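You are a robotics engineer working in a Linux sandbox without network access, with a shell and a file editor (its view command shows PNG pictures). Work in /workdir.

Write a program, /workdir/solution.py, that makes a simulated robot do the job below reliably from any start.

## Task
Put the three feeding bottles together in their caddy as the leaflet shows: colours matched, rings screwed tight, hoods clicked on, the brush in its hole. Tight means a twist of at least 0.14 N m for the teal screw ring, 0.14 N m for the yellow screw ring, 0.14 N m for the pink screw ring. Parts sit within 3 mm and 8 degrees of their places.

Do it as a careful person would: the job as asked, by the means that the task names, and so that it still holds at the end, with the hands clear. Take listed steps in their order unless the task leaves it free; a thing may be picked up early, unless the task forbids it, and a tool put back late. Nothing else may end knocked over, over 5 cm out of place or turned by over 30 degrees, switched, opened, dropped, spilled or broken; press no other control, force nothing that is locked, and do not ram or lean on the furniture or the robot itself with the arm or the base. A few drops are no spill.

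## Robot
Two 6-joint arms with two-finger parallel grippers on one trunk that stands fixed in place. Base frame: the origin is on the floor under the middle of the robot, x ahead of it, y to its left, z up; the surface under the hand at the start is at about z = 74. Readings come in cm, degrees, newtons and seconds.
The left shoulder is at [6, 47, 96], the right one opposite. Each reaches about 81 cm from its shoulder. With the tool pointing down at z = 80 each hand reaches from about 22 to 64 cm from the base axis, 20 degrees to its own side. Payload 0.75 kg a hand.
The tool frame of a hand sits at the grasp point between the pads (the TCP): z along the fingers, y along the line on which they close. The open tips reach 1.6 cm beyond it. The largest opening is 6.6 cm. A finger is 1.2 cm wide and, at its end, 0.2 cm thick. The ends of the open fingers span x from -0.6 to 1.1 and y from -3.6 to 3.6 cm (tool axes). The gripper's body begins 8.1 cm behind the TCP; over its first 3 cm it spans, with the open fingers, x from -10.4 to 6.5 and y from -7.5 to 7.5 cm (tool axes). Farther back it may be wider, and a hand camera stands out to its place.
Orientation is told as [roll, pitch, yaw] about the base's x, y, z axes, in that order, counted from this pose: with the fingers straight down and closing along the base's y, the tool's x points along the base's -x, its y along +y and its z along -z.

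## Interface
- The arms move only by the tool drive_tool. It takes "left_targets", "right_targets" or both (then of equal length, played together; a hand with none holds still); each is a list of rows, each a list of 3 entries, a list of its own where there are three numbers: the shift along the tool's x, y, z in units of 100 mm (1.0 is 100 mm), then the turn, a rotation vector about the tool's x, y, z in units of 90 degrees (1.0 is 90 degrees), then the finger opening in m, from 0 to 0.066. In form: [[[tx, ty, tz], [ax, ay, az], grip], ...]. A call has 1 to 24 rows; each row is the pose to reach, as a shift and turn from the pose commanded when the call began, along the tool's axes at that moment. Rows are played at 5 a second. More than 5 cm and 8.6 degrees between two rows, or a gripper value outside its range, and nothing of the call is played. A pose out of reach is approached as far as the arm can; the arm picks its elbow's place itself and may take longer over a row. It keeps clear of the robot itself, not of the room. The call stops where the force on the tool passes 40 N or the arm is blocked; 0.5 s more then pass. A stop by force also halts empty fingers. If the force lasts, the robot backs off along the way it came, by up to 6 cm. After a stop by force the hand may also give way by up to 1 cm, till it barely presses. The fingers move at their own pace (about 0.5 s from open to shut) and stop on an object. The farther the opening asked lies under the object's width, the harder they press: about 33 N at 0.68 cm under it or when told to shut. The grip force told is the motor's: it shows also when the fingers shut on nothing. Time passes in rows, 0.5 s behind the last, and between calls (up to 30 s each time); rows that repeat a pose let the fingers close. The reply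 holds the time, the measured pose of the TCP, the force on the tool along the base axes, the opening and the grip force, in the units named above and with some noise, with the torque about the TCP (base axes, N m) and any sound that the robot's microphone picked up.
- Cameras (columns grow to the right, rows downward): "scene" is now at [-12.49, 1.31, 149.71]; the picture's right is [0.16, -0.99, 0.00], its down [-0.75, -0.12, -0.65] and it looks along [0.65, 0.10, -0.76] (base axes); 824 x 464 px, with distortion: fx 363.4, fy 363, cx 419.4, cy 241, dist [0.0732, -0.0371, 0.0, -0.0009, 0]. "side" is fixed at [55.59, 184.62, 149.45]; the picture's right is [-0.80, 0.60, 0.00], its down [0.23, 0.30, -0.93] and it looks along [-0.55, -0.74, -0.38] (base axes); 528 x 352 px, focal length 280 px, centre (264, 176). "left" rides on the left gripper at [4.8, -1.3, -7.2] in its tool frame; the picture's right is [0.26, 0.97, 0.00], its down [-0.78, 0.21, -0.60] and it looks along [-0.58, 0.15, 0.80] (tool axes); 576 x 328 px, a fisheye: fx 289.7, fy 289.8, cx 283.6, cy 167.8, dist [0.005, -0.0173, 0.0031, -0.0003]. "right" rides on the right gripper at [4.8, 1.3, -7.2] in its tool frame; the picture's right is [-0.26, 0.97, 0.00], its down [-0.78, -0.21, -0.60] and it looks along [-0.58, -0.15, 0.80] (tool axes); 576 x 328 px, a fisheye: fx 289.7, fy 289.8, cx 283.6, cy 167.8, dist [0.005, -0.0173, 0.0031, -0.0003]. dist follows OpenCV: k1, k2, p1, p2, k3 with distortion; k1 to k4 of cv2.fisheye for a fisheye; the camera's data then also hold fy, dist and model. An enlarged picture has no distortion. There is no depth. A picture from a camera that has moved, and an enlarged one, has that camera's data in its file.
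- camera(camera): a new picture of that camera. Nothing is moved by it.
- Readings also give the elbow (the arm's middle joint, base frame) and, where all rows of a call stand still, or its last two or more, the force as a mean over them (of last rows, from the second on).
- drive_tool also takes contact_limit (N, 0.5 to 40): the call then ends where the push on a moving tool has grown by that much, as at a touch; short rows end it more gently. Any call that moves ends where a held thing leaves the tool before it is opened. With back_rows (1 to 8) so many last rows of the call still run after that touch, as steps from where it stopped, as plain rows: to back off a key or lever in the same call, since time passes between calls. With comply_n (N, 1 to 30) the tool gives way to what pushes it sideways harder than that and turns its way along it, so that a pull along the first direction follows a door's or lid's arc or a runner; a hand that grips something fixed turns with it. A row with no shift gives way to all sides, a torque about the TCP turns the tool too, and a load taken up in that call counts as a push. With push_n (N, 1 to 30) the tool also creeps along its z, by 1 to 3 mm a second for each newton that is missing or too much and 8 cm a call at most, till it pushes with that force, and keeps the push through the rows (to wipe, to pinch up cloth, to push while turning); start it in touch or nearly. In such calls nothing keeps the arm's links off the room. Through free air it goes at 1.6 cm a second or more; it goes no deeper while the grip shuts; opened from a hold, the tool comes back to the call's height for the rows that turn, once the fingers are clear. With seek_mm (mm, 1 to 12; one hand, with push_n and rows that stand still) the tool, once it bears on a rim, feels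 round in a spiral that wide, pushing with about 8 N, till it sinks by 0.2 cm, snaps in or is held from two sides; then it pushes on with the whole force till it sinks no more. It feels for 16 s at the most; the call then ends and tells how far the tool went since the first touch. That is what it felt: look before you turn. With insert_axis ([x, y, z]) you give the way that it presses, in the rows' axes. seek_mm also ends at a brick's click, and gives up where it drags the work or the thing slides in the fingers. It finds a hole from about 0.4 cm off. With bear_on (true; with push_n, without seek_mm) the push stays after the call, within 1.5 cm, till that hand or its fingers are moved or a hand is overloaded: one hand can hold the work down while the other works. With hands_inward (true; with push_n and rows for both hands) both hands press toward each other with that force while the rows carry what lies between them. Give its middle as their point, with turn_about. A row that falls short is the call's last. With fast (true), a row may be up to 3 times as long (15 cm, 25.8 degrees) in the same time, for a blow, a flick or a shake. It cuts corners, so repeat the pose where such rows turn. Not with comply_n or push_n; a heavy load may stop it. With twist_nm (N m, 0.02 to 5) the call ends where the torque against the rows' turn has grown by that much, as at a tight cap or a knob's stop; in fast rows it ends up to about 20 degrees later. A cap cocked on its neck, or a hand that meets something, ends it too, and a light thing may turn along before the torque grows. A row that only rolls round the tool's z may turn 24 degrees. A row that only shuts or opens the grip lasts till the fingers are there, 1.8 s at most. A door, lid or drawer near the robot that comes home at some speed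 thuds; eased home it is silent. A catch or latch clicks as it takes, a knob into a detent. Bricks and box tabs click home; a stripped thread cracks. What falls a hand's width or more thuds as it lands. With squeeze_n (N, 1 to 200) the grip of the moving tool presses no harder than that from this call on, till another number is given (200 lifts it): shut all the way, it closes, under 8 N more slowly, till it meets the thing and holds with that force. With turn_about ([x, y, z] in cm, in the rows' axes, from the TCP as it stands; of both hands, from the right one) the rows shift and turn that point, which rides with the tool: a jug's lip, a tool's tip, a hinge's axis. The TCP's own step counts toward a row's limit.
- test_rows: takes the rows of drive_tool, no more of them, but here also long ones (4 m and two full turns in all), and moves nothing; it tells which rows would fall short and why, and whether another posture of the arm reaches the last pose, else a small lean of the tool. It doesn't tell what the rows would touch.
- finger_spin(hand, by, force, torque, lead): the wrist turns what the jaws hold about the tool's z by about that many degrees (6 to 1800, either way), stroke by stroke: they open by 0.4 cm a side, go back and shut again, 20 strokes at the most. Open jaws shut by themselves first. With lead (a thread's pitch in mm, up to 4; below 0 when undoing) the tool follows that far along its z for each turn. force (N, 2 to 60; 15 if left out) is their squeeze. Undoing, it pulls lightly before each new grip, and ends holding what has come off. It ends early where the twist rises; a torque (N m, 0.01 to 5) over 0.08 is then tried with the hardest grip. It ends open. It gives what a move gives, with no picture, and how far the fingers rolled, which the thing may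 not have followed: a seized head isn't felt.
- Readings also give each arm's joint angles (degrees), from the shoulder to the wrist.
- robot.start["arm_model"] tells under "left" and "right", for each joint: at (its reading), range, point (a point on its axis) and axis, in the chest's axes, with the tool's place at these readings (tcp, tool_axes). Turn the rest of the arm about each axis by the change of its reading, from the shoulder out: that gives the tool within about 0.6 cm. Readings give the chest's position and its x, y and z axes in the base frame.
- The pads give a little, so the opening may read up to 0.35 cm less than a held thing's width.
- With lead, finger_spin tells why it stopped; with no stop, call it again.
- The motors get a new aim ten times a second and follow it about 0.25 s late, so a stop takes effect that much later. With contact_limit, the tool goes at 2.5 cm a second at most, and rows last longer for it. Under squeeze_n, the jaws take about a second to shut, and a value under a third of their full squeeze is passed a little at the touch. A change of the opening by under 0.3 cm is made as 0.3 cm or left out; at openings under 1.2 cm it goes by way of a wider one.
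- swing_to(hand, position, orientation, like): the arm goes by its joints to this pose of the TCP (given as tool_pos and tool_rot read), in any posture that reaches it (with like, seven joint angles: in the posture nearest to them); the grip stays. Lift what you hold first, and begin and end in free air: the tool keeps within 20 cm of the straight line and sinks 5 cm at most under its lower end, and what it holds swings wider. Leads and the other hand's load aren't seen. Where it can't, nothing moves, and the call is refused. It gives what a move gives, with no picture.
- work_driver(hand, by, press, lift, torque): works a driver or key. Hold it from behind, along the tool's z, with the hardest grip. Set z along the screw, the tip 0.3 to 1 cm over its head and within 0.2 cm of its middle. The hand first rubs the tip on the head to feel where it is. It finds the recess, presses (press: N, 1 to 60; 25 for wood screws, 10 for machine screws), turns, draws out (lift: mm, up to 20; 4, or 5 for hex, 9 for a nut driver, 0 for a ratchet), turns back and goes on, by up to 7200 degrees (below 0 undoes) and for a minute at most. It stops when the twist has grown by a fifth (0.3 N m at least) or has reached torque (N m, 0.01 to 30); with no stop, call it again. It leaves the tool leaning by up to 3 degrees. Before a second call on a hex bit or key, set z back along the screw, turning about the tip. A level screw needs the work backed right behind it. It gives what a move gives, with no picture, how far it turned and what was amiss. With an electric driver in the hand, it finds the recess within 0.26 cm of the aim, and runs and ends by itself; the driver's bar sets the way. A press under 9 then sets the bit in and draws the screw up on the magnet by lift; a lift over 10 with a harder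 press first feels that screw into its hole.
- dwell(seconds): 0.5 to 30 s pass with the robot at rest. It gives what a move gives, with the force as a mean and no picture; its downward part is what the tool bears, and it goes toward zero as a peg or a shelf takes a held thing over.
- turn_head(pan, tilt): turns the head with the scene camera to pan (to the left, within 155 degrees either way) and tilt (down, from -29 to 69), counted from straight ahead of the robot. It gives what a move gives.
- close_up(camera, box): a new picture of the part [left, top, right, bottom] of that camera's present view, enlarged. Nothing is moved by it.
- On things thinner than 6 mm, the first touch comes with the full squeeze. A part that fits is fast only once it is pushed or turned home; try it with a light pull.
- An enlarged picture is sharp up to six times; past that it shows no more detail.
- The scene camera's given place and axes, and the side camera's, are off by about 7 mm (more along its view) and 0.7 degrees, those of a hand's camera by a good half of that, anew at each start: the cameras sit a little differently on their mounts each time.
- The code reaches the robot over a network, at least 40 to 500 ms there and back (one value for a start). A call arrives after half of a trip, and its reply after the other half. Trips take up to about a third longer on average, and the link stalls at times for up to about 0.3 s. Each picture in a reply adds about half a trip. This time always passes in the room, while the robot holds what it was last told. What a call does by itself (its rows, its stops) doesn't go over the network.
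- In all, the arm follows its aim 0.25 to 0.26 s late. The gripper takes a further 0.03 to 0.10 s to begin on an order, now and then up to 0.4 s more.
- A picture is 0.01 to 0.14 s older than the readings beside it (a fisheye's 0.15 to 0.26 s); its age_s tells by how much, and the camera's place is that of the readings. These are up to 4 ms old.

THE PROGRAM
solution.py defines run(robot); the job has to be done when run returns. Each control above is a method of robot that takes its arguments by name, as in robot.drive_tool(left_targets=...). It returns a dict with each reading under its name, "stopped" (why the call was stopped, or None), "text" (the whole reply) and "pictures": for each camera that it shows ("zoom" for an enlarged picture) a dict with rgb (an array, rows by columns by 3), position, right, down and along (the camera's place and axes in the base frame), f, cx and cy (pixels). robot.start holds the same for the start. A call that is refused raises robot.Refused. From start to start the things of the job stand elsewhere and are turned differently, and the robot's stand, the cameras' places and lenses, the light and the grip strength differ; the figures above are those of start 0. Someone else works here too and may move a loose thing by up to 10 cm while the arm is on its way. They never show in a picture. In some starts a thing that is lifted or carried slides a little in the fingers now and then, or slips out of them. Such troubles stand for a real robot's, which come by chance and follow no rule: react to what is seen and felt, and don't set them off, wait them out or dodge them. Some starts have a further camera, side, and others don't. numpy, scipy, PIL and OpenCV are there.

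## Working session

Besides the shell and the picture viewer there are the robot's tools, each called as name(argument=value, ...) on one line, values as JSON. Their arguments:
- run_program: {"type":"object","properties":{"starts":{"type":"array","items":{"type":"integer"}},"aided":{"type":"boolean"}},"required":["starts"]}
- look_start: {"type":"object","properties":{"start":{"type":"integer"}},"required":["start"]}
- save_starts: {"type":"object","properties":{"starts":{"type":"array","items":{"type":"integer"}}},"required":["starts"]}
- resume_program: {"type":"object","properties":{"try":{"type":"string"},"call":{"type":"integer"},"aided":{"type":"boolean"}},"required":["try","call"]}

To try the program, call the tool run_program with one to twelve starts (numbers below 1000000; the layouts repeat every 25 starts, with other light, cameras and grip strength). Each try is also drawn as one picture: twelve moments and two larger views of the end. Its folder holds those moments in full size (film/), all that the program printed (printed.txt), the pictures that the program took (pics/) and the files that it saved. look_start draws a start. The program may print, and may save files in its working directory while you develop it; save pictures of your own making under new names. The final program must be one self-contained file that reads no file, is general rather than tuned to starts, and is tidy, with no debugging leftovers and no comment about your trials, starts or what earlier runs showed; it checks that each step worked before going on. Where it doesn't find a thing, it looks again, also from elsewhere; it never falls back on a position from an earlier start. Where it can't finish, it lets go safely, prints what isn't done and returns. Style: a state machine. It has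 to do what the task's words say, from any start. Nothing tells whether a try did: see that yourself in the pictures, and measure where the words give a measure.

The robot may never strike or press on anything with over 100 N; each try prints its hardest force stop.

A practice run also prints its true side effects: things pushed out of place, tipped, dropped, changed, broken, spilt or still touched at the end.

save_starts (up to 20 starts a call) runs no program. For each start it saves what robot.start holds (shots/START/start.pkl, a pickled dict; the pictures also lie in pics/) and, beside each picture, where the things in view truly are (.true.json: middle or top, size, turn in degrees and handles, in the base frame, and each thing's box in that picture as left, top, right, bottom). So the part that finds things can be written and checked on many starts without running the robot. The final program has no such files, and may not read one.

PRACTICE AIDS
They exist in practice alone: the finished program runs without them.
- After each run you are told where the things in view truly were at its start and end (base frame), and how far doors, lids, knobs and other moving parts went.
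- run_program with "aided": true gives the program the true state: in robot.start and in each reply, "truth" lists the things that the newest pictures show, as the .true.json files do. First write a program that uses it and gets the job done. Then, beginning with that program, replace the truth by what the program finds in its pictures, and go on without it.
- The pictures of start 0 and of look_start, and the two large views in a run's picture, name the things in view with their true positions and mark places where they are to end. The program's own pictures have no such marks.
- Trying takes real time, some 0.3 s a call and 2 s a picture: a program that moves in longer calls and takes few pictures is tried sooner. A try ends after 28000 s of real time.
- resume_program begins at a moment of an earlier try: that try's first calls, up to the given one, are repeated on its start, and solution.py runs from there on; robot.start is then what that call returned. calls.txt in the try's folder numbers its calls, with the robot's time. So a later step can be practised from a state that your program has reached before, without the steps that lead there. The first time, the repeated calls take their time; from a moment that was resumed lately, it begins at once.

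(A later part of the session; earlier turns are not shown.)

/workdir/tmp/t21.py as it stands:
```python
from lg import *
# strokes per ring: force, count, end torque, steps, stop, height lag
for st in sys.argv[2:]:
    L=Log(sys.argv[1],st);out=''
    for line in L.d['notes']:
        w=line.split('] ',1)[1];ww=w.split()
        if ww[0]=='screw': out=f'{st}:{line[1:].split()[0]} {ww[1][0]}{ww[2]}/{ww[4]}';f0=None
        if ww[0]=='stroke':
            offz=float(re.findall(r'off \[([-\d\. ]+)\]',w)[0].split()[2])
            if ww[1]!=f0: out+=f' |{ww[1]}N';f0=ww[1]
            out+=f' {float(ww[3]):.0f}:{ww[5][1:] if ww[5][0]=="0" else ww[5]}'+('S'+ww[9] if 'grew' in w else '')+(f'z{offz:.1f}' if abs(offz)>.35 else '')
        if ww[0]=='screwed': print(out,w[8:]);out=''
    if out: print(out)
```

run_program(starts=[41,42,43,44,45,46,47,48,49,54,55,56], aided=true)

```text
start 41: the program ran to its end; ended at 2327 s after 1165 calls; force stops 0; side effects: none; picture: runs/021_start41/film.png
truly, at the start (base frame, cm): teal feeding bottle middle [58.3, 44.6, 76.6], turned 177.0 degrees; vent tube middle [41.8, 15.2, 76.3], turned 177.0 degrees; bottle teat middle [31.9, 1.3, 77.0], turned 28.0 degrees; yellow feeding bottle middle [73.8, 33.1, 76.6], turned 94.0 degrees; vent tube middle [42.8, 37.8, 77.7], turned -42.0 degrees; bottle teat middle [38.9, -24.0, 77.0], turned 118.0 degrees; pink feeding bottle middle [34.5, 9.8, 80.4], turned 36.0 degrees; vent tube middle [56.7, 24.1, 76.3], turned -179.0 degrees; bottle teat middle [33.9, 18.9, 77.0], turned 41.0 degrees; teat brush middle [38.5, -13.0, 80.9], turned -90.0 degrees; teal screw ring middle [67.6, -27.2, 75.3], turned -163.0 degrees; teal teat hood middle [38.4, -38.4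, 76.7], turned 128.0 degrees; yellow screw ring middle [31.9, -9.8, 76.3], turned 66.0 degrees; yellow teat hood middle [52.3, -33.0, 77.1], turned 135.0 degrees; pink screw ring middle [45.8, -20.4, 76.3], turned 80.0 degrees; pink teat hood middle [65.0, -37.2, 76.6], turned -171.0 degrees
truly, at the end (base frame, cm): teal feeding bottle middle [53.6, 10.5, 81.1], turned -11.0 degrees; vent tube middle [53.6, 1.9, 84.0], turned -102.0 degrees; bottle teat middle [53.6, 1.9, 88.8], turned -150.0 degrees; yellow feeding bottle middle [53.6, 2.0, 81.1], turned -12.0 degrees; vent tube middle [53.6, 10.5, 84.0], turned -56.0 degrees; bottle teat middle [53.6, -6.6, 88.8], turned -139.0 degrees; pink feeding bottle middle [53.6, -6.6, 81.1], turned -43.0 degrees; vent tube middle [53.6, -6.6, 84.0], turned 3.0 degrees; bottle teat middle [53.6, 10.4, 88.8], turned 95.0 degrees; teat brush middle [53.6, -13.2, 81.6], turned 17.0 degrees; teal screw ring middle [53.6, 10.5, 86.7], turned 44.0 degrees; teal teat hood middle [53.6, 10.5, 89.4], turned -60.0 degrees; yellow screw ring middle [53.6, 2.0, 86.7], turned -87.0 degrees; yellow teat hood middle [53.6, 2.0, 89.4], turned -108.0 degrees; pink screw ring middle [53.6, -6.6, 86.7], turned -154.0 degrees; pink teat hood middle [53.6, -6.6, 89.4], turned -98.0 degrees
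Setback: the yellow hood is not where it was
The three bottles and the brush are in the caddy.
calls 1165 time 2327 cpu 89 views 202

start 42: the program ran to its end; ended at 1868 s after 1063 calls; force stops 0; side effects: none; picture: runs/021_start42/film.png
truly, at the start (base frame, cm): teal feeding bottle middle [42.0, 43.4, 79.4], turned 174.0 degrees; vent tube middle [30.9, 29.0, 77.7], turned 1.0 degrees; bottle teat middle [30.3, 36.7, 76.7], turned 98.0 degrees; yellow feeding bottle middle [60.4, 38.4, 80.4], turned 83.0 degrees; vent tube middle [47.2, 31.5, 76.3], turned -113.0 degrees; bottle teat middle [33.1, -8.8, 77.0], turned 124.0 degrees; pink feeding bottle middle [38.7, 33.6, 80.4], turned 119.0 degrees; vent tube middle [56.0, 29.3, 76.3], turned 176.0 degrees; bottle teat middle [35.3, 0.1, 77.0], turned 20.0 degrees; teat brush middle [38.5, -8.0, 80.9], turned -90.0 degrees; teal screw ring middle [58.7, -28.6, 76.3], turned 129.0 degrees; teal teat hood middle [36.3, -36.8, 76.1], turned -103.0 degrees; yellow screw ring middle [37.0, 15.4, 76.3], turned -34.0 degrees; yellow teat hood middle [50.4, -29.5, 77.1], turned 26.0 degrees; pink screw ring middle [48.0, -18.0, 76.3], turned -90.0 degrees; pink teat hood middle [67.2, -22.6, 76.1], turned -89.0 degrees
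truly, at the end (base frame, cm): teal feeding bottle middle [53.7, 15.4, 81.1], turned -100.0 degrees; vent tube middle [53.7, 15.4, 84.0], turned 121.0 degrees; bottle teat middle [53.7, 15.3, 88.8], turned -176.0 degrees; yellow feeding bottle middle [53.7, 6.9, 81.1], turned 101.0 degrees; vent tube middle [53.8, 6.9, 84.0], turned 10.0 degrees; bottle teat middle [53.6, -1.6, 88.8], turned 138.0 degrees; pink feeding bottle middle [53.6, -1.6, 81.1], turned -134.0 degrees; vent tube middle [53.6, -1.6, 84.0], turned -16.0 degrees; bottle teat middle [53.8, 6.9, 88.8], turned 20.0 degrees; teat brush middle [53.6, -8.2, 81.6], turned 10.0 degrees; teal screw ring middle [53.7, 15.4, 86.7], turned 67.0 degrees; teal teat hood middle [53.7, 15.4, 89.4], turned 113.0 degrees; yellow screw ring middle [53.7, 6.9, 86.7], turned 116.0 degrees; yellow teat hood middle [53.7, 6.9, 89.4], turned 165.0 degrees; pink screw ring middle [53.6, -1.6, 86.7], turned -146.0 degrees; pink teat hood middle [53.6, -1.6, 89.4], turned -70.0 degrees
The three bottles and the brush are in the caddy.
calls 1063 time 1868 cpu 96 views 194

start 43: the program ran to its end; ended at 2317 s after 1269 calls; force stops 0; side effects: none; picture: runs/021_start43/film.png
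truly, at the start (base frame, cm): teal feeding bottle middle [44.8, 30.8, 79.4], turned -165.0 degrees; vent tube middle [44.0, -2.0, 76.3], turned 167.0 degrees; bottle teat middle [34.5, 0.1, 77.0], turned 126.0 degrees; yellow feeding bottle middle [61.2, 24.1, 80.4], turned 95.0 degrees; vent tube middle [43.8, 12.3, 76.3], turned 180.0 degrees; bottle teat middle [29.7, 7.1, 76.5], turned 44.0 degrees; pink feeding bottle middle [33.6, -9.8, 80.4], turned 91.0 degrees; vent tube middle [62.2, 5.3, 76.1], turned 77.0 degrees; bottle teat middle [30.1, -24.7, 76.6], turned -115.0 degrees; teat brush middle [38.5, -23.0, 80.9], turned -90.0 degrees; teal screw ring middle [62.4, -33.0, 76.3], turned -179.0 degrees; teal teat hood middle [48.3, -51.0, 76.1], turned -71.0 degrees; yellow screw ring middle [34.5, -36.1, 76.3], turned -135.0 degrees; yellow teat hood middle [48.0, -42.0, 77.1], turned -90.0 degrees; pink screw ring middle [40.6, -47.4, 76.1], turned -4.0 degrees; pink teat hood middle [63.6, -47.4, 76.7], turned 24.0 degrees
truly, at the end (base frame, cm): teal feeding bottle middle [53.7, -0.2, 81.1], turned 113.0 degrees; vent tube middle [53.7, -0.2, 84.0], turned -170.0 degrees; bottle teat middle [53.7, -0.1, 88.8], turned 140.0 degrees; yellow feeding bottle middle [53.6, -8.7, 81.1], turned -146.0 degrees; vent tube middle [53.7, -8.7, 84.0], turned 11.0 degrees; bottle teat middle [53.6, -8.7, 88.8], turned -136.0 degrees; pink feeding bottle middle [53.6, -17.2, 81.1], turned -79.0 degrees; vent tube middle [53.5, -17.1, 84.0], turned 101.0 degrees; bottle teat middle [53.5, -17.1, 88.8], turned 38.0 degrees; teat brush middle [41.0, -32.2, 75.8], turned 86.0 degrees; teal screw ring middle [53.7, -0.2, 86.7], turned -123.0 degrees; teal teat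 hood middle [53.7, -0.2, 89.4], turned 178.0 degrees; yellow screw ring middle [53.6, -8.7, 86.7], turned -25.0 degrees; yellow teat hood middle [53.6, -8.7, 89.4], turned -57.0 degrees; pink screw ring middle [53.6, -17.2, 86.7], turned 113.0 degrees; pink teat hood middle [53.6, -17.2, 89.4], turned 139.0 degrees
Setback: the yellow hood is not where it was
Setback: the orange brush does not go into its place
Not done: orange brush
calls 1269 time 2316 cpu 132 views 244

start 44: the program ran to its end; ended at 2538 s after 1172 calls; force stops 1, the hardest at 40 N; side effects: none; picture: runs/021_start44/film.png
truly, at the start (base frame, cm): teal feeding bottle middle [38.7, 49.1, 79.4], turned 71.0 degrees; vent tube middle [35.8, 34.1, 76.3], turned 160.0 degrees; bottle teat middle [38.6, 18.3, 77.0], turned -21.0 degrees; yellow feeding bottle middle [58.5, 41.0, 80.4], turned -90.0 degrees; vent tube middle [49.4, 48.5, 77.7], turned -56.0 degrees; bottle teat middle [30.3, 42.3, 76.6], turned -104.0 degrees; pink feeding bottle middle [49.9, 40.3, 80.4], turned -173.0 degrees; vent tube middle [65.3, 40.0, 77.7], turned -167.0 degrees; bottle teat middle [39.7, 2.4, 77.0], turned 29.0 degrees; teat brush middle [38.5, -3.0, 80.9], turned -90.0 degrees; teal screw ring middle [68.4, -17.2, 75.3], turned -63.0 degrees; teal teat hood middle [38.2, -24.3, 77.1], turned -176.0 degrees; yellow screw ring middle [48.7, -20.9, 76.3], turned 166.0 degrees; yellow teat hood middle [64.2, -29.4, 76.1], turned -17.0 degrees; pink screw ring middle [43.8, -5.0, 76.3], turned 101.0 degrees; pink teat hood middle [63.0, -6.2, 77.1], turned -77.0 degrees
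truly, at the end (base frame, cm): teal feeding bottle middle [53.9, 20.1, 81.1], turned -174.0 degrees; vent tube middle [53.9, 3.1, 84.0], turned -37.0 degrees; bottle teat middle [53.9, 20.1, 88.8], turned 126.0 degrees; yellow feeding bottle middle [53.9, 11.4, 81.1], turned 11.0 degrees; vent tube middle [53.9, 20.1, 84.0], turned 104.0 degrees; bottle teat middle [53.9, 11.5, 88.8], turned 18.0 degrees; pink feeding bottle middle [53.9, 3.1, 81.1], turned -49.0 degrees; vent tube middle [53.9, 11.4, 84.0], turned 131.0 degrees; bottle teat middle [53.9, 3.1, 88.8], turned -7.0 degrees; teat brush middle [53.9, -3.5, 81.6], turned -3.0 degrees; teal screw ring middle [53.9, 20.1, 86.7], turned -16.0 degrees; teal teat hood middle [53.9, 20.1, 89.4], turned 76.0 degrees; yellow screw ring middle [53.9, 11.4, 86.7], turned -50.0 degrees; yellow teat hood middle [53.9, 11.4, 89.4], turned -17.0 degrees; pink screw ring middle [53.9, 3.1, 86.7], turned 28.0 degrees; pink teat hood middle [53.9, 3.1, 89.4], turned -50.0 degrees
Setback: the purple vent is not where it was
Setback: the left arm was stopped: stopped in row 4 (left hand): the held thing left the tool; the commanded pose is now the measured one
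Setback: row 1 steps farther than a row can; nothing moved
Setback: row 1 steps farther than a row can; nothing moved
The three bottles and the brush are in the caddy.
calls 1172 time 2538 cpu 113 views 228

start 45: the program ran to its end; ended at 3003 s after 1586 calls; force stops 0; side effects: feeders pink ring is still touched; feeders pink ring does not stay where it was left; picture: runs/021_start45/film.png
truly, at the start (base frame, cm): teal feeding bottle middle [61.3, 40.5, 79.4], turned -150.0 degrees; vent tube middle [34.1, 38.7, 77.7], turned 168.0 degrees; bottle teat middle [50.0, 36.9, 76.6], turned -99.0 degrees; yellow feeding bottle middle [72.9, 29.1, 76.6], turned 86.0 degrees; vent tube middle [32.5, 29.9, 75.7], turned -119.0 degrees; bottle teat middle [29.8, -1.6, 76.5], turned -75.0 degrees; pink feeding bottle middle [33.0, 17.2, 80.4], turned 166.0 degrees; vent tube middle [62.7, -2.1, 76.3], turned -170.0 degrees; bottle teat middle [44.7, -20.5, 77.0], turned -92.0 degrees; teat brush middle [38.5, -13.0, 80.9], turned -90.0 degrees; teal screw ring middle [53.2, -23.1, 76.3], turned -54.0 degrees; teal teat hood middle [31.8, -38.4, 76.6], turned -125.0 degrees; yellow screw ring middle [37.5, -20.6, 76.3], turned 96.0 degrees; yellow teat hood middle [37.6, -8.1, 77.1], turned -91.0 degrees; pink screw ring middle [36.8, 5.7, 76.3], turned -121.0 degrees; pink teat hood middle [58.0, -38.2, 76.7], turned -40.0 degrees
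truly, at the end (base frame, cm): teal feeding bottle middle [53.6, 10.3, 81.1], turned 124.0 degrees; vent tube middle [53.7, 10.4, 84.0], turned -58.0 degrees; bottle teat middle [53.6, 10.4, 88.8], turned -161.0 degrees; yellow feeding bottle middle [53.6, 1.9, 81.1], turned 122.0 degrees; vent tube middle [53.6, 1.9, 84.0], turned 10.0 degrees; bottle teat middle [53.6, 1.8, 88.8], turned 38.0 degrees; pink feeding bottle middle [53.7, -6.6, 81.1], turned 141.0 degrees; vent tube middle [53.8, -6.6, 84.0], turned 74.0 degrees; bottle teat middle [53.9, -6.5, 88.8], turned -105.0 degrees; teat brush middle [38.5, -13.0, 80.9], turned -90.0 degrees; teal screw ring middle [53.6, 10.3, 86.7], turned 34.0 degrees; teal teat hood middle [31.7, -38.4, 76.6], turned -125.0 degrees; yellow screw ring middle [53.6, 1.9, 86.7], turned -80.0 degrees; yellow teat hood middle [37.6, -8.1, 77.1], turned -91.0 degrees; pink screw ring middle [38.8, 4.1, 76.8], turned -129.0 degrees; pink teat hood middle [58.0, -38.3, 76.7], turned -39.0 degrees
Setback: the left arm was stopped: stopped in row 5 (left hand): the held thing left the tool; the commanded pose is now the measured one
Setback: the purple vent is not where it was
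Setback: the tan teat is not in the hand
Setback: the tan teat is not where it was
Setback: the tan teat is not where it was
Setback: there is no room for the left hand at the tan teat
Setback: the pink ring does not go into its place
Setback: the pink ring does not go into its place
Setback: the pink ring does not go into its place
Setback: the pink ring does not go into its place
Setback: the pink ring does not go into its place
Traceback (most recent call last):
  File "solution.py", line 2234, in run
    try: job.run()
         ~~~~~~~^^
  File "solution.py", line 2150, in run
    state = state()
  File "solution.py", line 2216, in g
    try: return f(self)
                ~^^^^^^
  File "solution.py", line 1984, in set_down
    self.let_go()
    ~~~~~~~~~~~^^
  File "solution.py", line 1630, in let_go
    arm.grip(self.planner.widest(arm, arm.tool, self.part, min(max(self.hold.opening, arm.gap + 1), FULL_OPENING)),
    ~~~~~~~~^^^^^^^^^^^^^^^^^^^^^^^^^^^^^^^^^^^^^^^^^^^^^^^^^^^^^^^^^^^^^^^^^^^^^^^^^^^^^^^^^^^^^^^^^^^^^^^^^^^^^^^
  File "solution.py", line 332, in grip
    self.send([self.aim] * 4, opening, **options)
    ~~~~~~~~~^^^^^^^^^^^^^^^^^^^^^^^^^^^^^^^^^^^^
  File "solution.py", line 2240, in _logged
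    r = _send(self, aims, opening, **o)
  File "solution.py", line 267, in send
    reply = self.robot.drive_tool(**{self.name + "_targets": rows}, **options)
  File "solution.py", line 2174, in call
    if s.t > CAP: raise KeyboardInterrupt('time cap')
                  ^^^^^^^^^^^^^^^^^^^^^^^^^^^^^^^^^^^
KeyboardInterrupt: time cap

calls 1587 time 3002 cpu 167 views 298

start 46: the program ran to its end; ended at 2156 s after 1184 calls; force stops 0; side effects: none; picture: runs/021_start46/film.png
truly, at the start (base frame, cm): teal feeding bottle middle [45.1, 33.5, 80.4], turned -173.0 degrees; vent tube middle [46.3, 44.7, 77.7], turned -42.0 degrees; bottle teat middle [42.4, 20.6, 77.0], turned 1.0 degrees; yellow feeding bottle middle [57.7, 48.7, 76.6], turned -177.0 degrees; vent tube middle [42.3, 11.2, 76.3], turned 93.0 degrees; bottle teat middle [30.4, 8.3, 76.7], turned -78.0 degrees; pink feeding bottle middle [35.0, 38.6, 80.4], turned -112.0 degrees; vent tube middle [65.8, 30.4, 77.7], turned -152.0 degrees; bottle teat middle [33.3, 25.5, 77.0], turned 99.0 degrees; teat brush middle [38.5, -8.0, 80.9], turned -90.0 degrees; teal screw ring middle [62.4, -9.6, 76.3], turned -114.0 degrees; teal teat hood middle [59.7, -35.9, 76.1], turned 61.0 degrees; yellow screw ring middle [49.0, -34.2, 75.3], turned 176.0 degrees; yellow teat hood middle [29.5, -27.7, 76.6], turned 37.0 degrees; pink screw ring middle [50.5, -16.7, 76.3], turned -94.0 degrees; pink teat hood middle [65.3, -22.2, 76.9], turned -119.0 degrees
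truly, at the end (base frame, cm): teal feeding bottle middle [53.5, 15.4, 81.1], turned -148.0 degrees; vent tube middle [53.5, 15.4, 84.0], turned 7.0 degrees; bottle teat middle [53.5, 15.4, 88.8], turned 28.0 degrees; yellow feeding bottle middle [53.4, 6.9, 81.1], turned 99.0 degrees; vent tube middle [53.6, -1.5, 84.0], turned -8.0 degrees; bottle teat middle [53.6, -1.5, 88.8], turned 45.0 degrees; pink feeding bottle middle [53.6, -1.6, 81.1], turned 36.0 degrees; vent tube middle [53.4, 6.9, 84.0], turned 110.0 degrees; bottle teat middle [53.4, 7.0, 88.8], turned 140.0 degrees; teat brush middle [53.6, -8.2, 81.6], turned 10.0 degrees; teal screw ring middle [53.5, 15.4, 86.7], turned -32.0 degrees; teal teat hood middle [53.5, 15.4, 89.4], turned 137.0 degrees; yellow screw ring middle [53.4, 6.9, 86.7], turned -139.0 degrees; yellow teat hood middle [53.4, 6.9, 89.4], turned -83.0 degrees; pink screw ring middle [53.6, -1.6, 86.7], turned -97.0 degrees; pink teat hood middle [53.6, -1.6, 89.4], turned -88.0 degrees
Setback: the teal bottle is not in the hand
Setback: row 1 steps farther than a row can; nothing moved
Setback: there is no room for the right hand at the yellow ring
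The three bottles and the brush are in the caddy.
calls 1184 time 2156 cpu 131 views 231

start 47: the program ran to its end; ended at 1992 s after 1089 calls; force stops 0; side effects: none; picture: runs/021_start47/film.png
truly, at the start (base frame, cm): teal feeding bottle middle [48.9, 28.8, 80.4], turned -10.0 degrees; vent tube middle [31.0, 6.9, 77.7], turned 33.0 degrees; bottle teat middle [38.5, 7.5, 77.0], turned -90.0 degrees; yellow feeding bottle middle [73.1, 26.4, 76.6], turned -86.0 degrees; vent tube middle [38.8, 15.6, 76.3], turned -67.0 degrees; bottle teat middle [40.3, 23.0, 77.0], turned 179.0 degrees; pink feeding bottle middle [36.8, 34.0, 79.4], turned 99.0 degrees; vent tube middle [61.6, -5.6, 76.3], turned -4.0 degrees; bottle teat middle [51.1, 18.8, 77.0], turned 63.0 degrees; teat brush middle [38.5, -18.0, 80.9], turned -90.0 degrees; teal screw ring middle [66.8, -39.7, 75.9], turned 24.0 degrees; teal teat hood middle [33.6, -33.5, 77.1], turned -83.0 degrees; yellow screw ring middle [42.3, -46.6, 75.3], turned -10.0 degrees; yellow teat hood middle [52.4, -37.2, 77.1], turned -177.0 degrees; pink screw ring middle [43.9, -29.6, 76.3], turned -7.0 degrees; pink teat hood middle [62.8, -23.9, 77.1], turned -13.0 degrees
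truly, at the end (base frame, cm): teal feeding bottle middle [53.5, 5.3, 81.1], turned 52.0 degrees; vent tube middle [53.6, 5.4, 84.0], turned -102.0 degrees; bottle teat middle [53.5, -3.2, 88.8], turned -161.0 degrees; yellow feeding bottle middle [53.5, -3.2, 81.1], turned -105.0 degrees; vent tube middle [53.5, -3.2, 84.0], turned 50.0 degrees; bottle teat middle [53.6, -11.6, 88.8], turned -156.0 degrees; pink feeding bottle middle [53.6, -11.6, 81.1], turned -174.0 degrees; vent tube middle [53.6, -11.6, 84.0], turned 30.0 degrees; bottle teat middle [53.6, 5.4, 88.8], turned 25.0 degrees; teat brush middle [53.5, -18.2, 81.6], turned 58.0 degrees; teal screw ring middle [53.5, 5.3, 86.7], turned -106.0 degrees; teal teat hood middle [53.5, 5.3, 89.4], turned 157.0 degrees; yellow screw ring middle [53.5, -3.2, 86.7], turned 113.0 degrees; yellow teat hood middle [53.5, -3.2, 89.4], turned -152.0 degrees; pink screw ring middle [53.6, -11.6, 86.7], turned 144.0 degrees; pink teat hood middle [53.6, -11.6, 89.4], turned 2.0 degrees
Setback: the tan teat is not where it was
The three bottles and the brush are in the caddy.
calls 1089 time 1992 cpu 110 views 197

start 48: the program ran to its end; ended at 2259 s after 1319 calls; force stops 0; side effects: none; picture: runs/021_start48/film.png
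truly, at the start (base frame, cm): teal feeding bottle middle [53.0, 41.0, 80.4], turned -90.0 degrees; vent tube middle [36.4, 33.9, 75.8], turned 157.0 degrees; bottle teat middle [43.6, 41.3, 77.0], turned -24.0 degrees; yellow feeding bottle middle [66.8, 45.4, 80.4], turned -162.0 degrees; vent tube middle [37.9, 45.8, 75.3], turned 43.0 degrees; bottle teat middle [35.3, 23.8, 76.7], turned -5.0 degrees; pink feeding bottle middle [57.4, 49.9, 79.4], turned -23.0 degrees; vent tube middle [63.6, 35.8, 76.3], turned 71.0 degrees; bottle teat middle [47.4, 5.0, 77.0], turned -122.0 degrees; teat brush middle [43.5, -3.0, 80.9], turned -90.0 degrees; teal screw ring middle [66.1, -11.5, 76.3], turned -33.0 degrees; teal teat hood middle [54.5, -23.4, 77.1], turned 143.0 degrees; yellow screw ring middle [46.3, -31.2, 75.3], turned -69.0 degrees; yellow teat hood middle [42.9, -12.0, 77.1], turned -82.0 degrees; pink screw ring middle [51.2, -11.0, 76.3], turned -67.0 degrees; pink teat hood middle [68.5, -23.2, 77.1], turned 63.0 degrees
truly, at the end (base frame, cm): teal feeding bottle middle [58.7, 20.3, 81.1], turned 100.0 degrees; vent tube middle [58.6, 20.3, 84.0], turned 32.0 degrees; bottle teat middle [58.6, 20.3, 88.8], turned -145.0 degrees; yellow feeding bottle middle [58.6, 11.9, 81.1], turned 99.0 degrees; vent tube middle [58.6, 3.5, 84.0], turned 147.0 degrees; bottle teat middle [58.6, 11.9, 88.8], turned 29.0 degrees; pink feeding bottle middle [58.5, 3.5, 81.1], turned 174.0 degrees; vent tube middle [58.6, 11.9, 84.0], turned -68.0 degrees; bottle teat middle [58.6, 3.4, 88.8], turned -164.0 degrees; teat brush middle [58.6, -3.2, 81.6], turned -97.0 degrees; teal screw ring middle [58.7, 20.3, 86.7], turned -24.0 degrees; teal teat hood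 middle [58.7, 20.3, 89.4], turned -162.0 degrees; yellow screw ring middle [58.6, 11.9, 86.7], turned 80.0 degrees; yellow teat hood middle [58.6, 11.9, 89.4], turned -27.0 degrees; pink screw ring middle [58.5, 3.5, 86.7], turned 9.0 degrees; pink teat hood middle [58.5, 3.5, 89.4], turned 34.0 degrees
Setback: the left arm was stopped: stopped in row 18 (left hand): the held thing left the tool; the commanded pose is now the measured one
Setback: the left arm was stopped: stopped in row 7 (left hand): the held thing left the tool; the commanded pose is now the measured one
Setback: the left arm was stopped: stopped in row 1 (left hand): the held thing left the tool; the commanded pose is now the measured one
Setback: the left arm was stopped: stopped in row 4 (left hand): the held thing left the tool; the commanded pose is now the measured one
The three bottles and the brush are in the caddy.
calls 1319 time 2259 cpu 119 views 246

start 49: the program ran to its end; ended at 2166 s after 1130 calls; force stops 0; side effects: none; picture: runs/021_start49/film.png
truly, at the start (base frame, cm): teal feeding bottle middle [44.9, 32.8, 80.4], turned 12.0 degrees; vent tube middle [40.6, 40.0, 77.7], turned 91.0 degrees; bottle teat middle [31.9, 15.0, 77.0], turned -140.0 degrees; yellow feeding bottle middle [63.2, 5.9, 80.4], turned 4.0 degrees; vent tube middle [40.7, -6.0, 76.3], turned 136.0 degrees; bottle teat middle [32.9, -6.7, 77.0], turned -74.0 degrees; pink feeding bottle middle [31.8, 26.5, 80.4], turned -133.0 degrees; vent tube middle [65.5, 28.3, 77.7], turned -115.0 degrees; bottle teat middle [29.6, 1.3, 76.5], turned -33.0 degrees; teat brush middle [38.5, -13.0, 80.9], turned -90.0 degrees; teal screw ring middle [58.5, -23.0, 76.3], turned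 -90.0 degrees; teal teat hood middle [48.9, -21.3, 77.1], turned -126.0 degrees; yellow screw ring middle [43.5, -13.5, 76.3], turned 178.0 degrees; yellow teat hood middle [37.6, -40.3, 76.1], turned 59.0 degrees; pink screw ring middle [50.1, -41.8, 75.3], turned 13.0 degrees; pink teat hood middle [53.4, -33.7, 77.1], turned 120.0 degrees
truly, at the end (base frame, cm): teal feeding bottle middle [53.5, 10.4, 81.1], turned 144.0 degrees; vent tube middle [53.6, 1.9, 84.0], turned 145.0 degrees; bottle teat middle [53.5, 10.5, 88.8], turned -19.0 degrees; yellow feeding bottle middle [53.6, 2.0, 81.1], turned -125.0 degrees; vent tube middle [53.6, -6.5, 84.0], turned -152.0 degrees; bottle teat middle [53.6, -6.5, 88.8], turned -123.0 degrees; pink feeding bottle middle [53.6, -6.6, 81.1], turned -92.0 degrees; vent tube middle [53.6, 10.5, 84.0], turned 179.0 degrees; bottle teat middle [53.6, 1.9, 88.8], turned -4.0 degrees; teat brush middle [53.5, -13.3, 81.6], turned 139.0 degrees; teal screw ring middle [53.5, 10.4, 86.7], turned -86.0 degrees; teal teat hood middle [53.5, 10.4, 89.4], turned -120.0 degrees; yellow screw ring middle [53.6, 2.0, 86.7], turned -20.0 degrees; yellow teat hood middle [53.6, 2.0, 89.4], turned -121.0 degrees; pink screw ring middle [53.6, -6.6, 86.7], turned 65.0 degrees; pink teat hood middle [53.6, -6.6, 89.4], turned 5.0 degrees
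The three bottles and the brush are in the caddy.
calls 1130 time 2166 cpu 103 views 200

start 54: the program ran to its end; ended at 2060 s after 1066 calls; force stops 0; side effects: none; picture: runs/021_start54/film.png
truly, at the start (base frame, cm): teal feeding bottle middle [45.6, 38.0, 80.4], turned 2.0 degrees; vent tube middle [36.7, 42.8, 77.7], turned 151.0 degrees; bottle teat middle [30.1, -0.7, 76.6], turned 108.0 degrees; yellow feeding bottle middle [74.5, 30.0, 76.6], turned -95.0 degrees; vent tube middle [45.6, 31.1, 76.3], turned -84.0 degrees; bottle teat middle [42.9, 13.3, 77.0], turned 162.0 degrees; pink feeding bottle middle [32.2, 29.9, 80.4], turned -14.0 degrees; vent tube middle [62.8, 13.6, 76.3], turned 151.0 degrees; bottle teat middle [32.6, -21.1, 77.0], turned 9.0 degrees; teat brush middle [38.5, -8.0, 80.9], turned -90.0 degrees; teal screw ring middle [66.4, -29.3, 75.9], turned 172.0 degrees; teal teat hood middle [39.0, -34.3, 76.1], turned 39.0 degrees; yellow screw ring middle [34.0, -14.4, 76.3], turned -90.0 degrees; yellow teat hood middle [48.9, -31.2, 77.1], turned 101.0 degrees; pink screw ring middle [40.3, -2.1, 76.3], turned -76.0 degrees; pink teat hood middle [65.3, -21.2, 76.9], turned 170.0 degrees
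truly, at the end (base frame, cm): teal feeding bottle middle [53.6, 15.4, 81.1], turned 165.0 degrees; vent tube middle [53.5, -1.7, 84.0], turned -99.0 degrees; bottle teat middle [53.5, -1.7, 88.8], turned -89.0 degrees; yellow feeding bottle middle [53.5, 6.8, 81.1], turned 142.0 degrees; vent tube middle [53.6, 15.4, 84.0], turned 118.0 degrees; bottle teat middle [53.5, 15.4, 88.8], turned 151.0 degrees; pink feeding bottle middle [53.5, -1.8, 81.1], turned 167.0 degrees; vent tube middle [53.5, 6.8, 84.0], turned -84.0 degrees; bottle teat middle [53.5, 6.7, 88.8], turned 37.0 degrees; teat brush middle [53.5, -8.3, 81.6], turned 157.0 degrees; teal screw ring middle [53.6, 15.4, 86.7], turned -136.0 degrees; teal teat hood middle [53.6, 15.4, 89.4], turned 154.0 degrees; yellow screw ring middle [53.5, 6.8, 86.7], turned 52.0 degrees; yellow teat hood middle [53.5, 6.8, 89.4], turned 3.0 degrees; pink screw ring middle [53.5, -1.8, 86.7], turned -56.0 degrees; pink teat hood middle [53.5, -1.8, 89.4], turned -156.0 degrees
The three bottles and the brush are in the caddy.
calls 1066 time 2060 cpu 109 views 197

start 55: the program ran to its end; ended at 1953 s after 1004 calls; force stops 0; side effects: none; picture: runs/021_start55/film.png
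truly, at the start (base frame, cm): teal feeding bottle middle [51.1, 18.9, 80.4], turned 141.0 degrees; vent tube middle [30.6, 1.2, 75.7], turned 100.0 degrees; bottle teat middle [40.9, -0.5, 77.0], turned -13.0 degrees; yellow feeding bottle middle [72.4, 35.6, 76.7], turned -67.0 degrees; vent tube middle [30.2, 22.7, 77.7], turned -34.0 degrees; bottle teat middle [46.1, -34.2, 77.0], turned 2.0 degrees; pink feeding bottle middle [42.4, 7.9, 80.4], turned 39.0 degrees; vent tube middle [58.3, 30.9, 75.8], turned -21.0 degrees; bottle teat middle [31.6, -26.5, 77.0], turned 134.0 degrees; teat brush middle [38.5, -18.0, 80.9], turned -90.0 degrees; teal screw ring middle [55.8, -26.5, 76.3], turned 47.0 degrees; teal teat hood middle [41.3, -44.7, 76.1], turned 114.0 degrees; yellow screw ring middle [38.6, -34.0, 76.3], turned 11.0 degrees; yellow teat hood middle [29.2, -11.4, 76.5], turned 68.0 degrees; pink screw ring middle [54.7, -45.0, 75.3], turned -63.0 degrees; pink teat hood middle [68.3, -36.9, 76.1], turned -90.0 degrees
truly, at the end (base frame, cm): teal feeding bottle middle [53.3, 5.4, 81.1], turned -178.0 degrees; vent tube middle [53.5, -3.1, 84.0], turned 145.0 degrees; bottle teat middle [53.4, 5.4, 88.8], turned -46.0 degrees; yellow feeding bottle middle [53.4, -3.1, 81.1], turned 167.0 degrees; vent tube middle [53.3, 5.4, 84.0], turned 70.0 degrees; bottle teat middle [53.5, -11.8, 88.8], turned 35.0 degrees; pink feeding bottle middle [53.5, -11.8, 81.1], turned -168.0 degrees; vent tube middle [53.5, -11.7, 84.0], turned -145.0 degrees; bottle teat middle [53.5, -3.1, 88.8], turned -29.0 degrees; teat brush middle [53.6, -18.2, 81.6], turned 56.0 degrees; teal screw ring middle [53.3, 5.4, 86.7], turned -81.0 degrees; teal teat hood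 middle [53.3, 5.4, 89.4], turned 36.0 degrees; yellow screw ring middle [53.4, -3.1, 86.7], turned -158.0 degrees; yellow teat hood middle [53.4, -3.1, 89.4], turned -59.0 degrees; pink screw ring middle [53.5, -11.8, 86.7], turned 10.0 degrees; pink teat hood middle [53.5, -11.8, 89.4], turned -68.0 degrees
The three bottles and the brush are in the caddy.
calls 1004 time 1952 cpu 95 views 180

start 56: the program ran to its end; ended at 2081 s after 1161 calls; force stops 0; side effects: none; picture: runs/021_start56/film.png
truly, at the start (base frame, cm): teal feeding bottle middle [48.0, 31.0, 80.4], turned -90.0 degrees; vent tube middle [35.6, 18.6, 76.3], turned -121.0 degrees; bottle teat middle [34.0, 5.9, 77.0], turned 153.0 degrees; yellow feeding bottle middle [61.1, 30.1, 80.4], turned -45.0 degrees; vent tube middle [43.7, 7.3, 76.3], turned 100.0 degrees; bottle teat middle [43.0, 19.3, 77.0], turned -90.0 degrees; pink feeding bottle middle [55.6, 40.8, 79.4], turned -40.0 degrees; vent tube middle [62.8, 10.6, 76.3], turned 164.0 degrees; bottle teat middle [34.7, -2.8, 77.0], turned -180.0 degrees; teat brush middle [38.5, -13.0, 80.9], turned -90.0 degrees; teal screw ring middle [63.5, -17.0, 76.3], turned 87.0 degrees; teal teat hood middle [31.7, -36.0, 76.7], turned -67.0 degrees; yellow screw ring middle [30.6, -21.9, 76.1], turned 164.0 degrees; yellow teat hood middle [45.7, -39.3, 76.1], turned 21.0 degrees; pink screw ring middle [40.8, -22.6, 76.3], turned 101.0 degrees; pink teat hood middle [59.2, -24.8, 77.1], turned 67.0 degrees
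truly, at the end (base frame, cm): teal feeding bottle middle [53.7, 10.4, 81.1], turned 54.0 degrees; vent tube middle [53.6, 10.4, 84.0], turned -101.0 degrees; bottle teat middle [53.4, 1.9, 88.8], turned 100.0 degrees; yellow feeding bottle middle [53.5, 1.9, 81.1], turned -153.0 degrees; vent tube middle [53.7, -6.6, 84.0], turned -172.0 degrees; bottle teat middle [53.6, 10.4, 88.8], turned 71.0 degrees; pink feeding bottle middle [53.7, -6.6, 81.1], turned 55.0 degrees; vent tube middle [53.4, 1.9, 84.0], turned 15.0 degrees; bottle teat middle [53.7, -6.6, 88.8], turned -25.0 degrees; teat brush middle [53.6, -13.2, 81.6], turned 27.0 degrees; teal screw ring middle [53.7, 10.4, 86.7], turned 76.0 degrees; teal teat hood middle [53.7, 10.4, 89.4], turned 139.0 degrees; yellow screw ring middle [53.5, 1.9, 86.7], turned -49.0 degrees; yellow teat hood middle [53.5, 1.9, 89.4], turned 177.0 degrees; pink screw ring middle [53.7, -6.6, 86.7], turned 114.0 degrees; pink teat hood middle [53.7, -6.6, 89.4], turned 85.0 degrees
Setback: the teal hood is not where it was
The three bottles and the brush are in the caddy.
calls 1161 time 2081 cpu 112 views 210
```

```bash
cd /workdir/tmp && export OMP_NUM_THREADS=1 OPENBLAS_NUM_THREADS=1; A="41 42 43 44 45 46 47 48 49 54 55 56"; python3 t21.py 21 $A | cut -c1-230; python3 t33.py 21 brush $A | cut -c1-420
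```

```text
41:561 l20/17 |11N 0:.1 120:.09 240:.06 360:.08 480:.1 |21N 600:.23 720:.12 765:.02S4z0.4 795:.16 840:.01S4 |26N 870:.26 [0.14 0.03 0.28 0.07 0.28 0.17]
41:703 l40/12 |11N 0:.06 82:.1 165:.07 248:.1 330:.06 412:.14 495:.1z0.4 |21N 578:.12 660:.1S8z-0.5 720:.16 765:.12 810:.18z0.4 |26N 855:.03S5 892:.1S3 [0.02 0.28 0.06 0.02 0.08 0.28 0.28]
41:878 r30/17 |11N 0:.09 120:.11z0.9 240:.05 360:.1z-0.5 480:.12z0.4 |21N 600:.27 720:.27 [0.17 0.17]
42:529 l10/17 |11N 0:.07 120:.09 240:.06 360:.07 480:.05 |21N 600:.17 720:.04S4 [0.1  0.28]
42:623 l20/13 |11N 0:.07 90:.08 180:.07 270:.07 360:.06 450:.13 |21N 540:.12 630:-0.01S12 720:-0.06S2 [0.05 0.28 0.28]
42:762 r40/14 |11N 0:.07 98:.07 195:.07 292:.09z-0.5 390:.07 488:.09 |21N 585:.07 682:.32z-0.8 750:.01S6z0.5 [0.   0.25 0.28]
43:591 l40/13 |11N 0:.14 90:.13 180:.12 270:.08 360:.12 450:.13 |21N 540:.07 630:.24 720:.23 765:.21 810:.18 |26N 855:.06S2z0.4 870:.19z-1.0 915:.0S4z-1.2 945:.26z-0.4 [-0.05  0.12  0.11  0.08  0.05  0.28  0.06  0.28  0.14]
43:746 r20/15 |11N 0:.07 105:.08 210:.1 315:.04 420:.12 |21N 525:.06z-0.7 630:.06S12 720:.23 [-0.02  0.28  0.15]
43:841 r0/17 |11N 0:.06 120:.04 240:.02z-0.4 360:.07 480:-0.01 |21N 600:.16 720:.01S2 [0.12 0.28]
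44:609 l0/17 |11N 0:-0.01 120:.03 240:.04 360:.03 480:.05 |21N 600:.01S16 720:.02S0 [0.28 0.28]
44:730 l10/17 |11N 0:.06 120:.06 240:.06 360:.05 480:.07 |21N 600:.15z-0.8 720:.01S4 750:.04S1z0.4 [0.09 0.28 0.28]
44:852 l40/13 |11N 0:.1z-0.4 90:.08 180:.07 270:.1 360:.07 450:.1 |21N 540:.08 630:.27 720:.25 [-0.01  0.18  0.16]
45:843 l20/17 |11N 0:.09 120:.06 240:.1 360:.04 480:.06 |21N 600:.27z0.5 720:.0S6 [0.21 0.28]
45:1002 l40/12 |11N 0:.12 82:.09 165:.08 248:.08 330:.09 412:.05 495:.06 |21N 578:.05 660:.05S7 712:.07S4z0.4 [-0.03  0.28  0.28]
46:670 l10/17 |11N 0:.03 120:.06 240:.07 360:.04 480:.05 |21N 600:.2 720:.13 765:.19 810:.03S4 [0.15 0.08 0.14 0.28]
46:802 l20/14 |11N 0:.07 98:.05 195:.07 292:.08 390:.08 488:.11 |21N 585:.11 682:.02S9z-0.4 750:.21 [0.03 0.28 0.13]
46:906 r40/14 |11N 0:.13 98:.13 195:.09 292:.13 390:.13 488:.16 |21N 585:.11 682:.01S5 720:.1S3 [-0.02  0.28  0.28]
47:592 l30/16 |11N 0:.1 112:.11 225:.11 338:.09 450:.08 |21N 562:.08 675:-0.01S6 720:.16 765:.26 810:.23 [-0.02  0.28  0.06  0.16  0.13]
47:718 r40/13 |11N 0:.13 90:.11 180:.05 270:.08 360:.1 450:.08z-0.4 |21N 540:.12z-0.8 630:.18z-1.3 720:.24 765:.04S2 [0.03 0.09 0.15 0.28]
47:852 r20/17 |11N 0:.11 120:.06 240:.07 360:.1 480:.11 |21N 600:.13z-0.8 720:.03S6 765:.04S4z0.4 [0.03 0.28 0.28]
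48:723 l10/17 |11N 0:.1 120:.1 240:.08 360:.09 480:.05 |21N 600:.3z-0.4 720:.0S2 [0.21 0.28]
48:842 l30/14 |11N 0:.12 98:.11 195:.12 292:.09 390:.08 488:.15 |21N 585:.12 682:.04z-0.7 750:.28 795:.31 [ 0.01 -0.07  0.17  0.2 ]
48:987 l40/11 |11N 0:.12 75:.13 150:.16 225:.1 300:.11 375:.06 450:.06 525:.1 |21N 600:.09 675:.45z-0.6 750:.25z-0.4 [-0.02  0.28  0.14]
49:559 l20/17 |11N 0:.09 120:.06 240:.06 360:.06 480:.06 |21N 600:.26 720:.02S6 [0.2  0.28]
49:681 l30/11 |11N 0:.1 75:.09 150:.07 225:.06 300:.09 375:-0.03 450:.08 525:.06 |21N 600:.05 675:.02S6 720:.13 765:-0.01S4z0.6 795:.18 [-0.03  0.28  0.05  0.28  0.1 ]
49:826 r30/17 |11N 0:.09 120:.11 240:.1 360:.1 480:.13 |21N 600:.17z-0.9 720:.08S2 735:.19 780:.2 825:.21 |26N 870:.32 [0.07 0.28 0.09 0.1  0.11 0.22]
54:562 l10/17 |11N 0:.07 120:.07 240:.05 360:.01 480:.09 |21N 600:.21 720:-0.01S2 [0.14 0.28]
54:651 l20/15 |11N 0:.08 105:.1 210:.08 315:.1 420:.04 |21N 525:.11 630:.0S12 720:.12 765:.02S4 795:.08 840:.13 |26N 885:.06S2 900:.24z-0.4 [0.03 0.28 0.04 0.28 0.   0.05 0.28 0.16]
54:781 r40/15 |11N 0:.19 105:.14 210:.07 315:.09 420:.12 |21N 525:.06 630:.36 735:-0.01S6 [-0.06  0.24  0.28]
55:516 l30/16 |11N 0:.13 112:.08 225:.13 338:.14 450:.08 |21N 562:.13 675:.1S5 712:.23 [0.   0.28 0.1 ]
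55:631 r40/13 |11N 0:.13 90:.19 180:.12 270:.09 360:.16 450:.13 |21N 540:.14 630:.33 720:-0.02S6 [0.01 0.2  0.28]
55:738 r20/17 |11N 0:.09 120:.1 240:.1 360:.14 480:.08 |21N 600:.22 720:.21 765:.14 810:.15 |26N 855:.04S3 878:.03S4z0.5 [0.12 0.11 0.04 0.05 0.28 0.28]
56:615 l20/17 |11N 0:.08z0.4 120:.07 240:.08 360:.14 480:.05 |21N 600:.01z-0.8 720:.24 765:-0.02S2 [-0.07  0.16  0.28]
56:708 l40/12 |11N 0:.07 82:.11 165:.11 248:.08 330:.11 412:.06 495:.07 |21N 578:.09 660:.27 742:.24 [0.01 0.19 0.16]
56:835 r30/16 |11N 0:.13 112:.09 225:.12 338:.13 450:.16 |21N 562:.09 675:.23 750:.24 795:.22 840:.14z-1.0 |26N 885:.06S3z-0.5 908:.09S3z0.4 [-0.04  0.1   0.11  0.09  0.01  0.28  0.28]
41:1109 r35 w1.2 h2 t0 g1.06 H0.1/1/.87 H0.0/0/.72 [0.12 -0.13 t1] 0.8 H0.1/1/.76 [0.17 0.06 t2] 1.0 H0.0/1/.80 [0.03 -0.42 t3] 0.2 0.2 P0.25/0.2/0.68
42:1022 r35 w1.2 h2 t0 g1.04 H0.0/1/.83 H0.1/1/.64 [0.11 -0.08 t1] -0.1 0.0 P0.33/4.7/0.77
43:1054 r45 w1.2 h2 t0 g1.04 H0.3/0/.76 H0.1/3/.73 H0.0/1/.73 [-0.54 -0.24 t5] 0.8 H0.1/2/.79 [-0.51 -0.15 t7] 0.8 H0.0/1/.79 [-0.48 -0.37 t8] 0.9 H0.0/1/.80 [-0.95 -0.20 t9] 0.1 0.8 H0.1/0/.75 [-0.83 -0.46 t8] 1.0 H0.0/0/.74 [-0.89 -0.33 t8] 0.8 H0.0/0/.76 [-0.45 -0.28 t8] 0.9 H0.0/0/.72 [-0.89 -0.01 t9] 0.0 0.7 H0.3/5/.58 [-0.42 -0.50 t4] 0.9 H0.5/2/.79 [-0.51 -0.15 t3] 0.5 H0.0/1/.78 !does not go
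44:1130 r35 w1.2 h2 t7 g1.05 H0.1/1/.90 H0.3/2/.71 [-0.06 0.07 t1] -0.0 0.1 P0.21/0.8/0.81
46:1140 r35 w1.2 h2 t0 g1.04 H0.1/2/.74 H0.1/1/.64 [0.07 -0.04 t1] 0.0 -0.0 P0.28/3.6/0.78
47:1046 r35 w1.2 h2 t0 g1.04 H0.2/0/.77 H0.0/0/.69 [-0.12 0.26 t1] 0.0 -0.1 P0.18/3.4/0.72
48:1256 r35 w1.2 h2 t0 g1.04 H0.1/2/.85 H0.0/1/.72 [0.08 0.03 t1] 0.9 H0.1/1/.72 [0.21 0.07 t0] 0.9 H0.0/1/.74 [-0.06 -0.01 t1] 0.9 H0.0/0/.75 [-0.15 0.04 t1] 0.1 0.1 P0.18/0.3/0.71
49:1075 r35 w1.2 h2 t0 g1.05 H0.2/4/.59 H0.1/3/.66 H0.0/1/.71 [0.13 -0.22 t0] 0.8 H0.0/0/.73 [0.25 0.08 t0] 0.1 0.1 P0.44/2.1/0.75 P0.28/0.7/0.49
54:1026 r35 w1.2 h2 t0 g1.05 H0.5/4/.81 H0.0/1/.64 [-0.36 0.08 t3] -0.0 -0.0 P0.21/4.5/0.78
55:962 r35 w1.2 h2 t0 g1.04 H0.2/0/.82 H0.1/1/.71 [0.12 -0.05 t0] 0.1 0.1 P0.22/1.9/0.77
56:1118 r35 w1.2 h2 t0 g1.02 H0.2/0/.94 H0.0/1/.74 [0.12 0.06 t1] 0.1 0.0 P0.18/3.2/0.80
```

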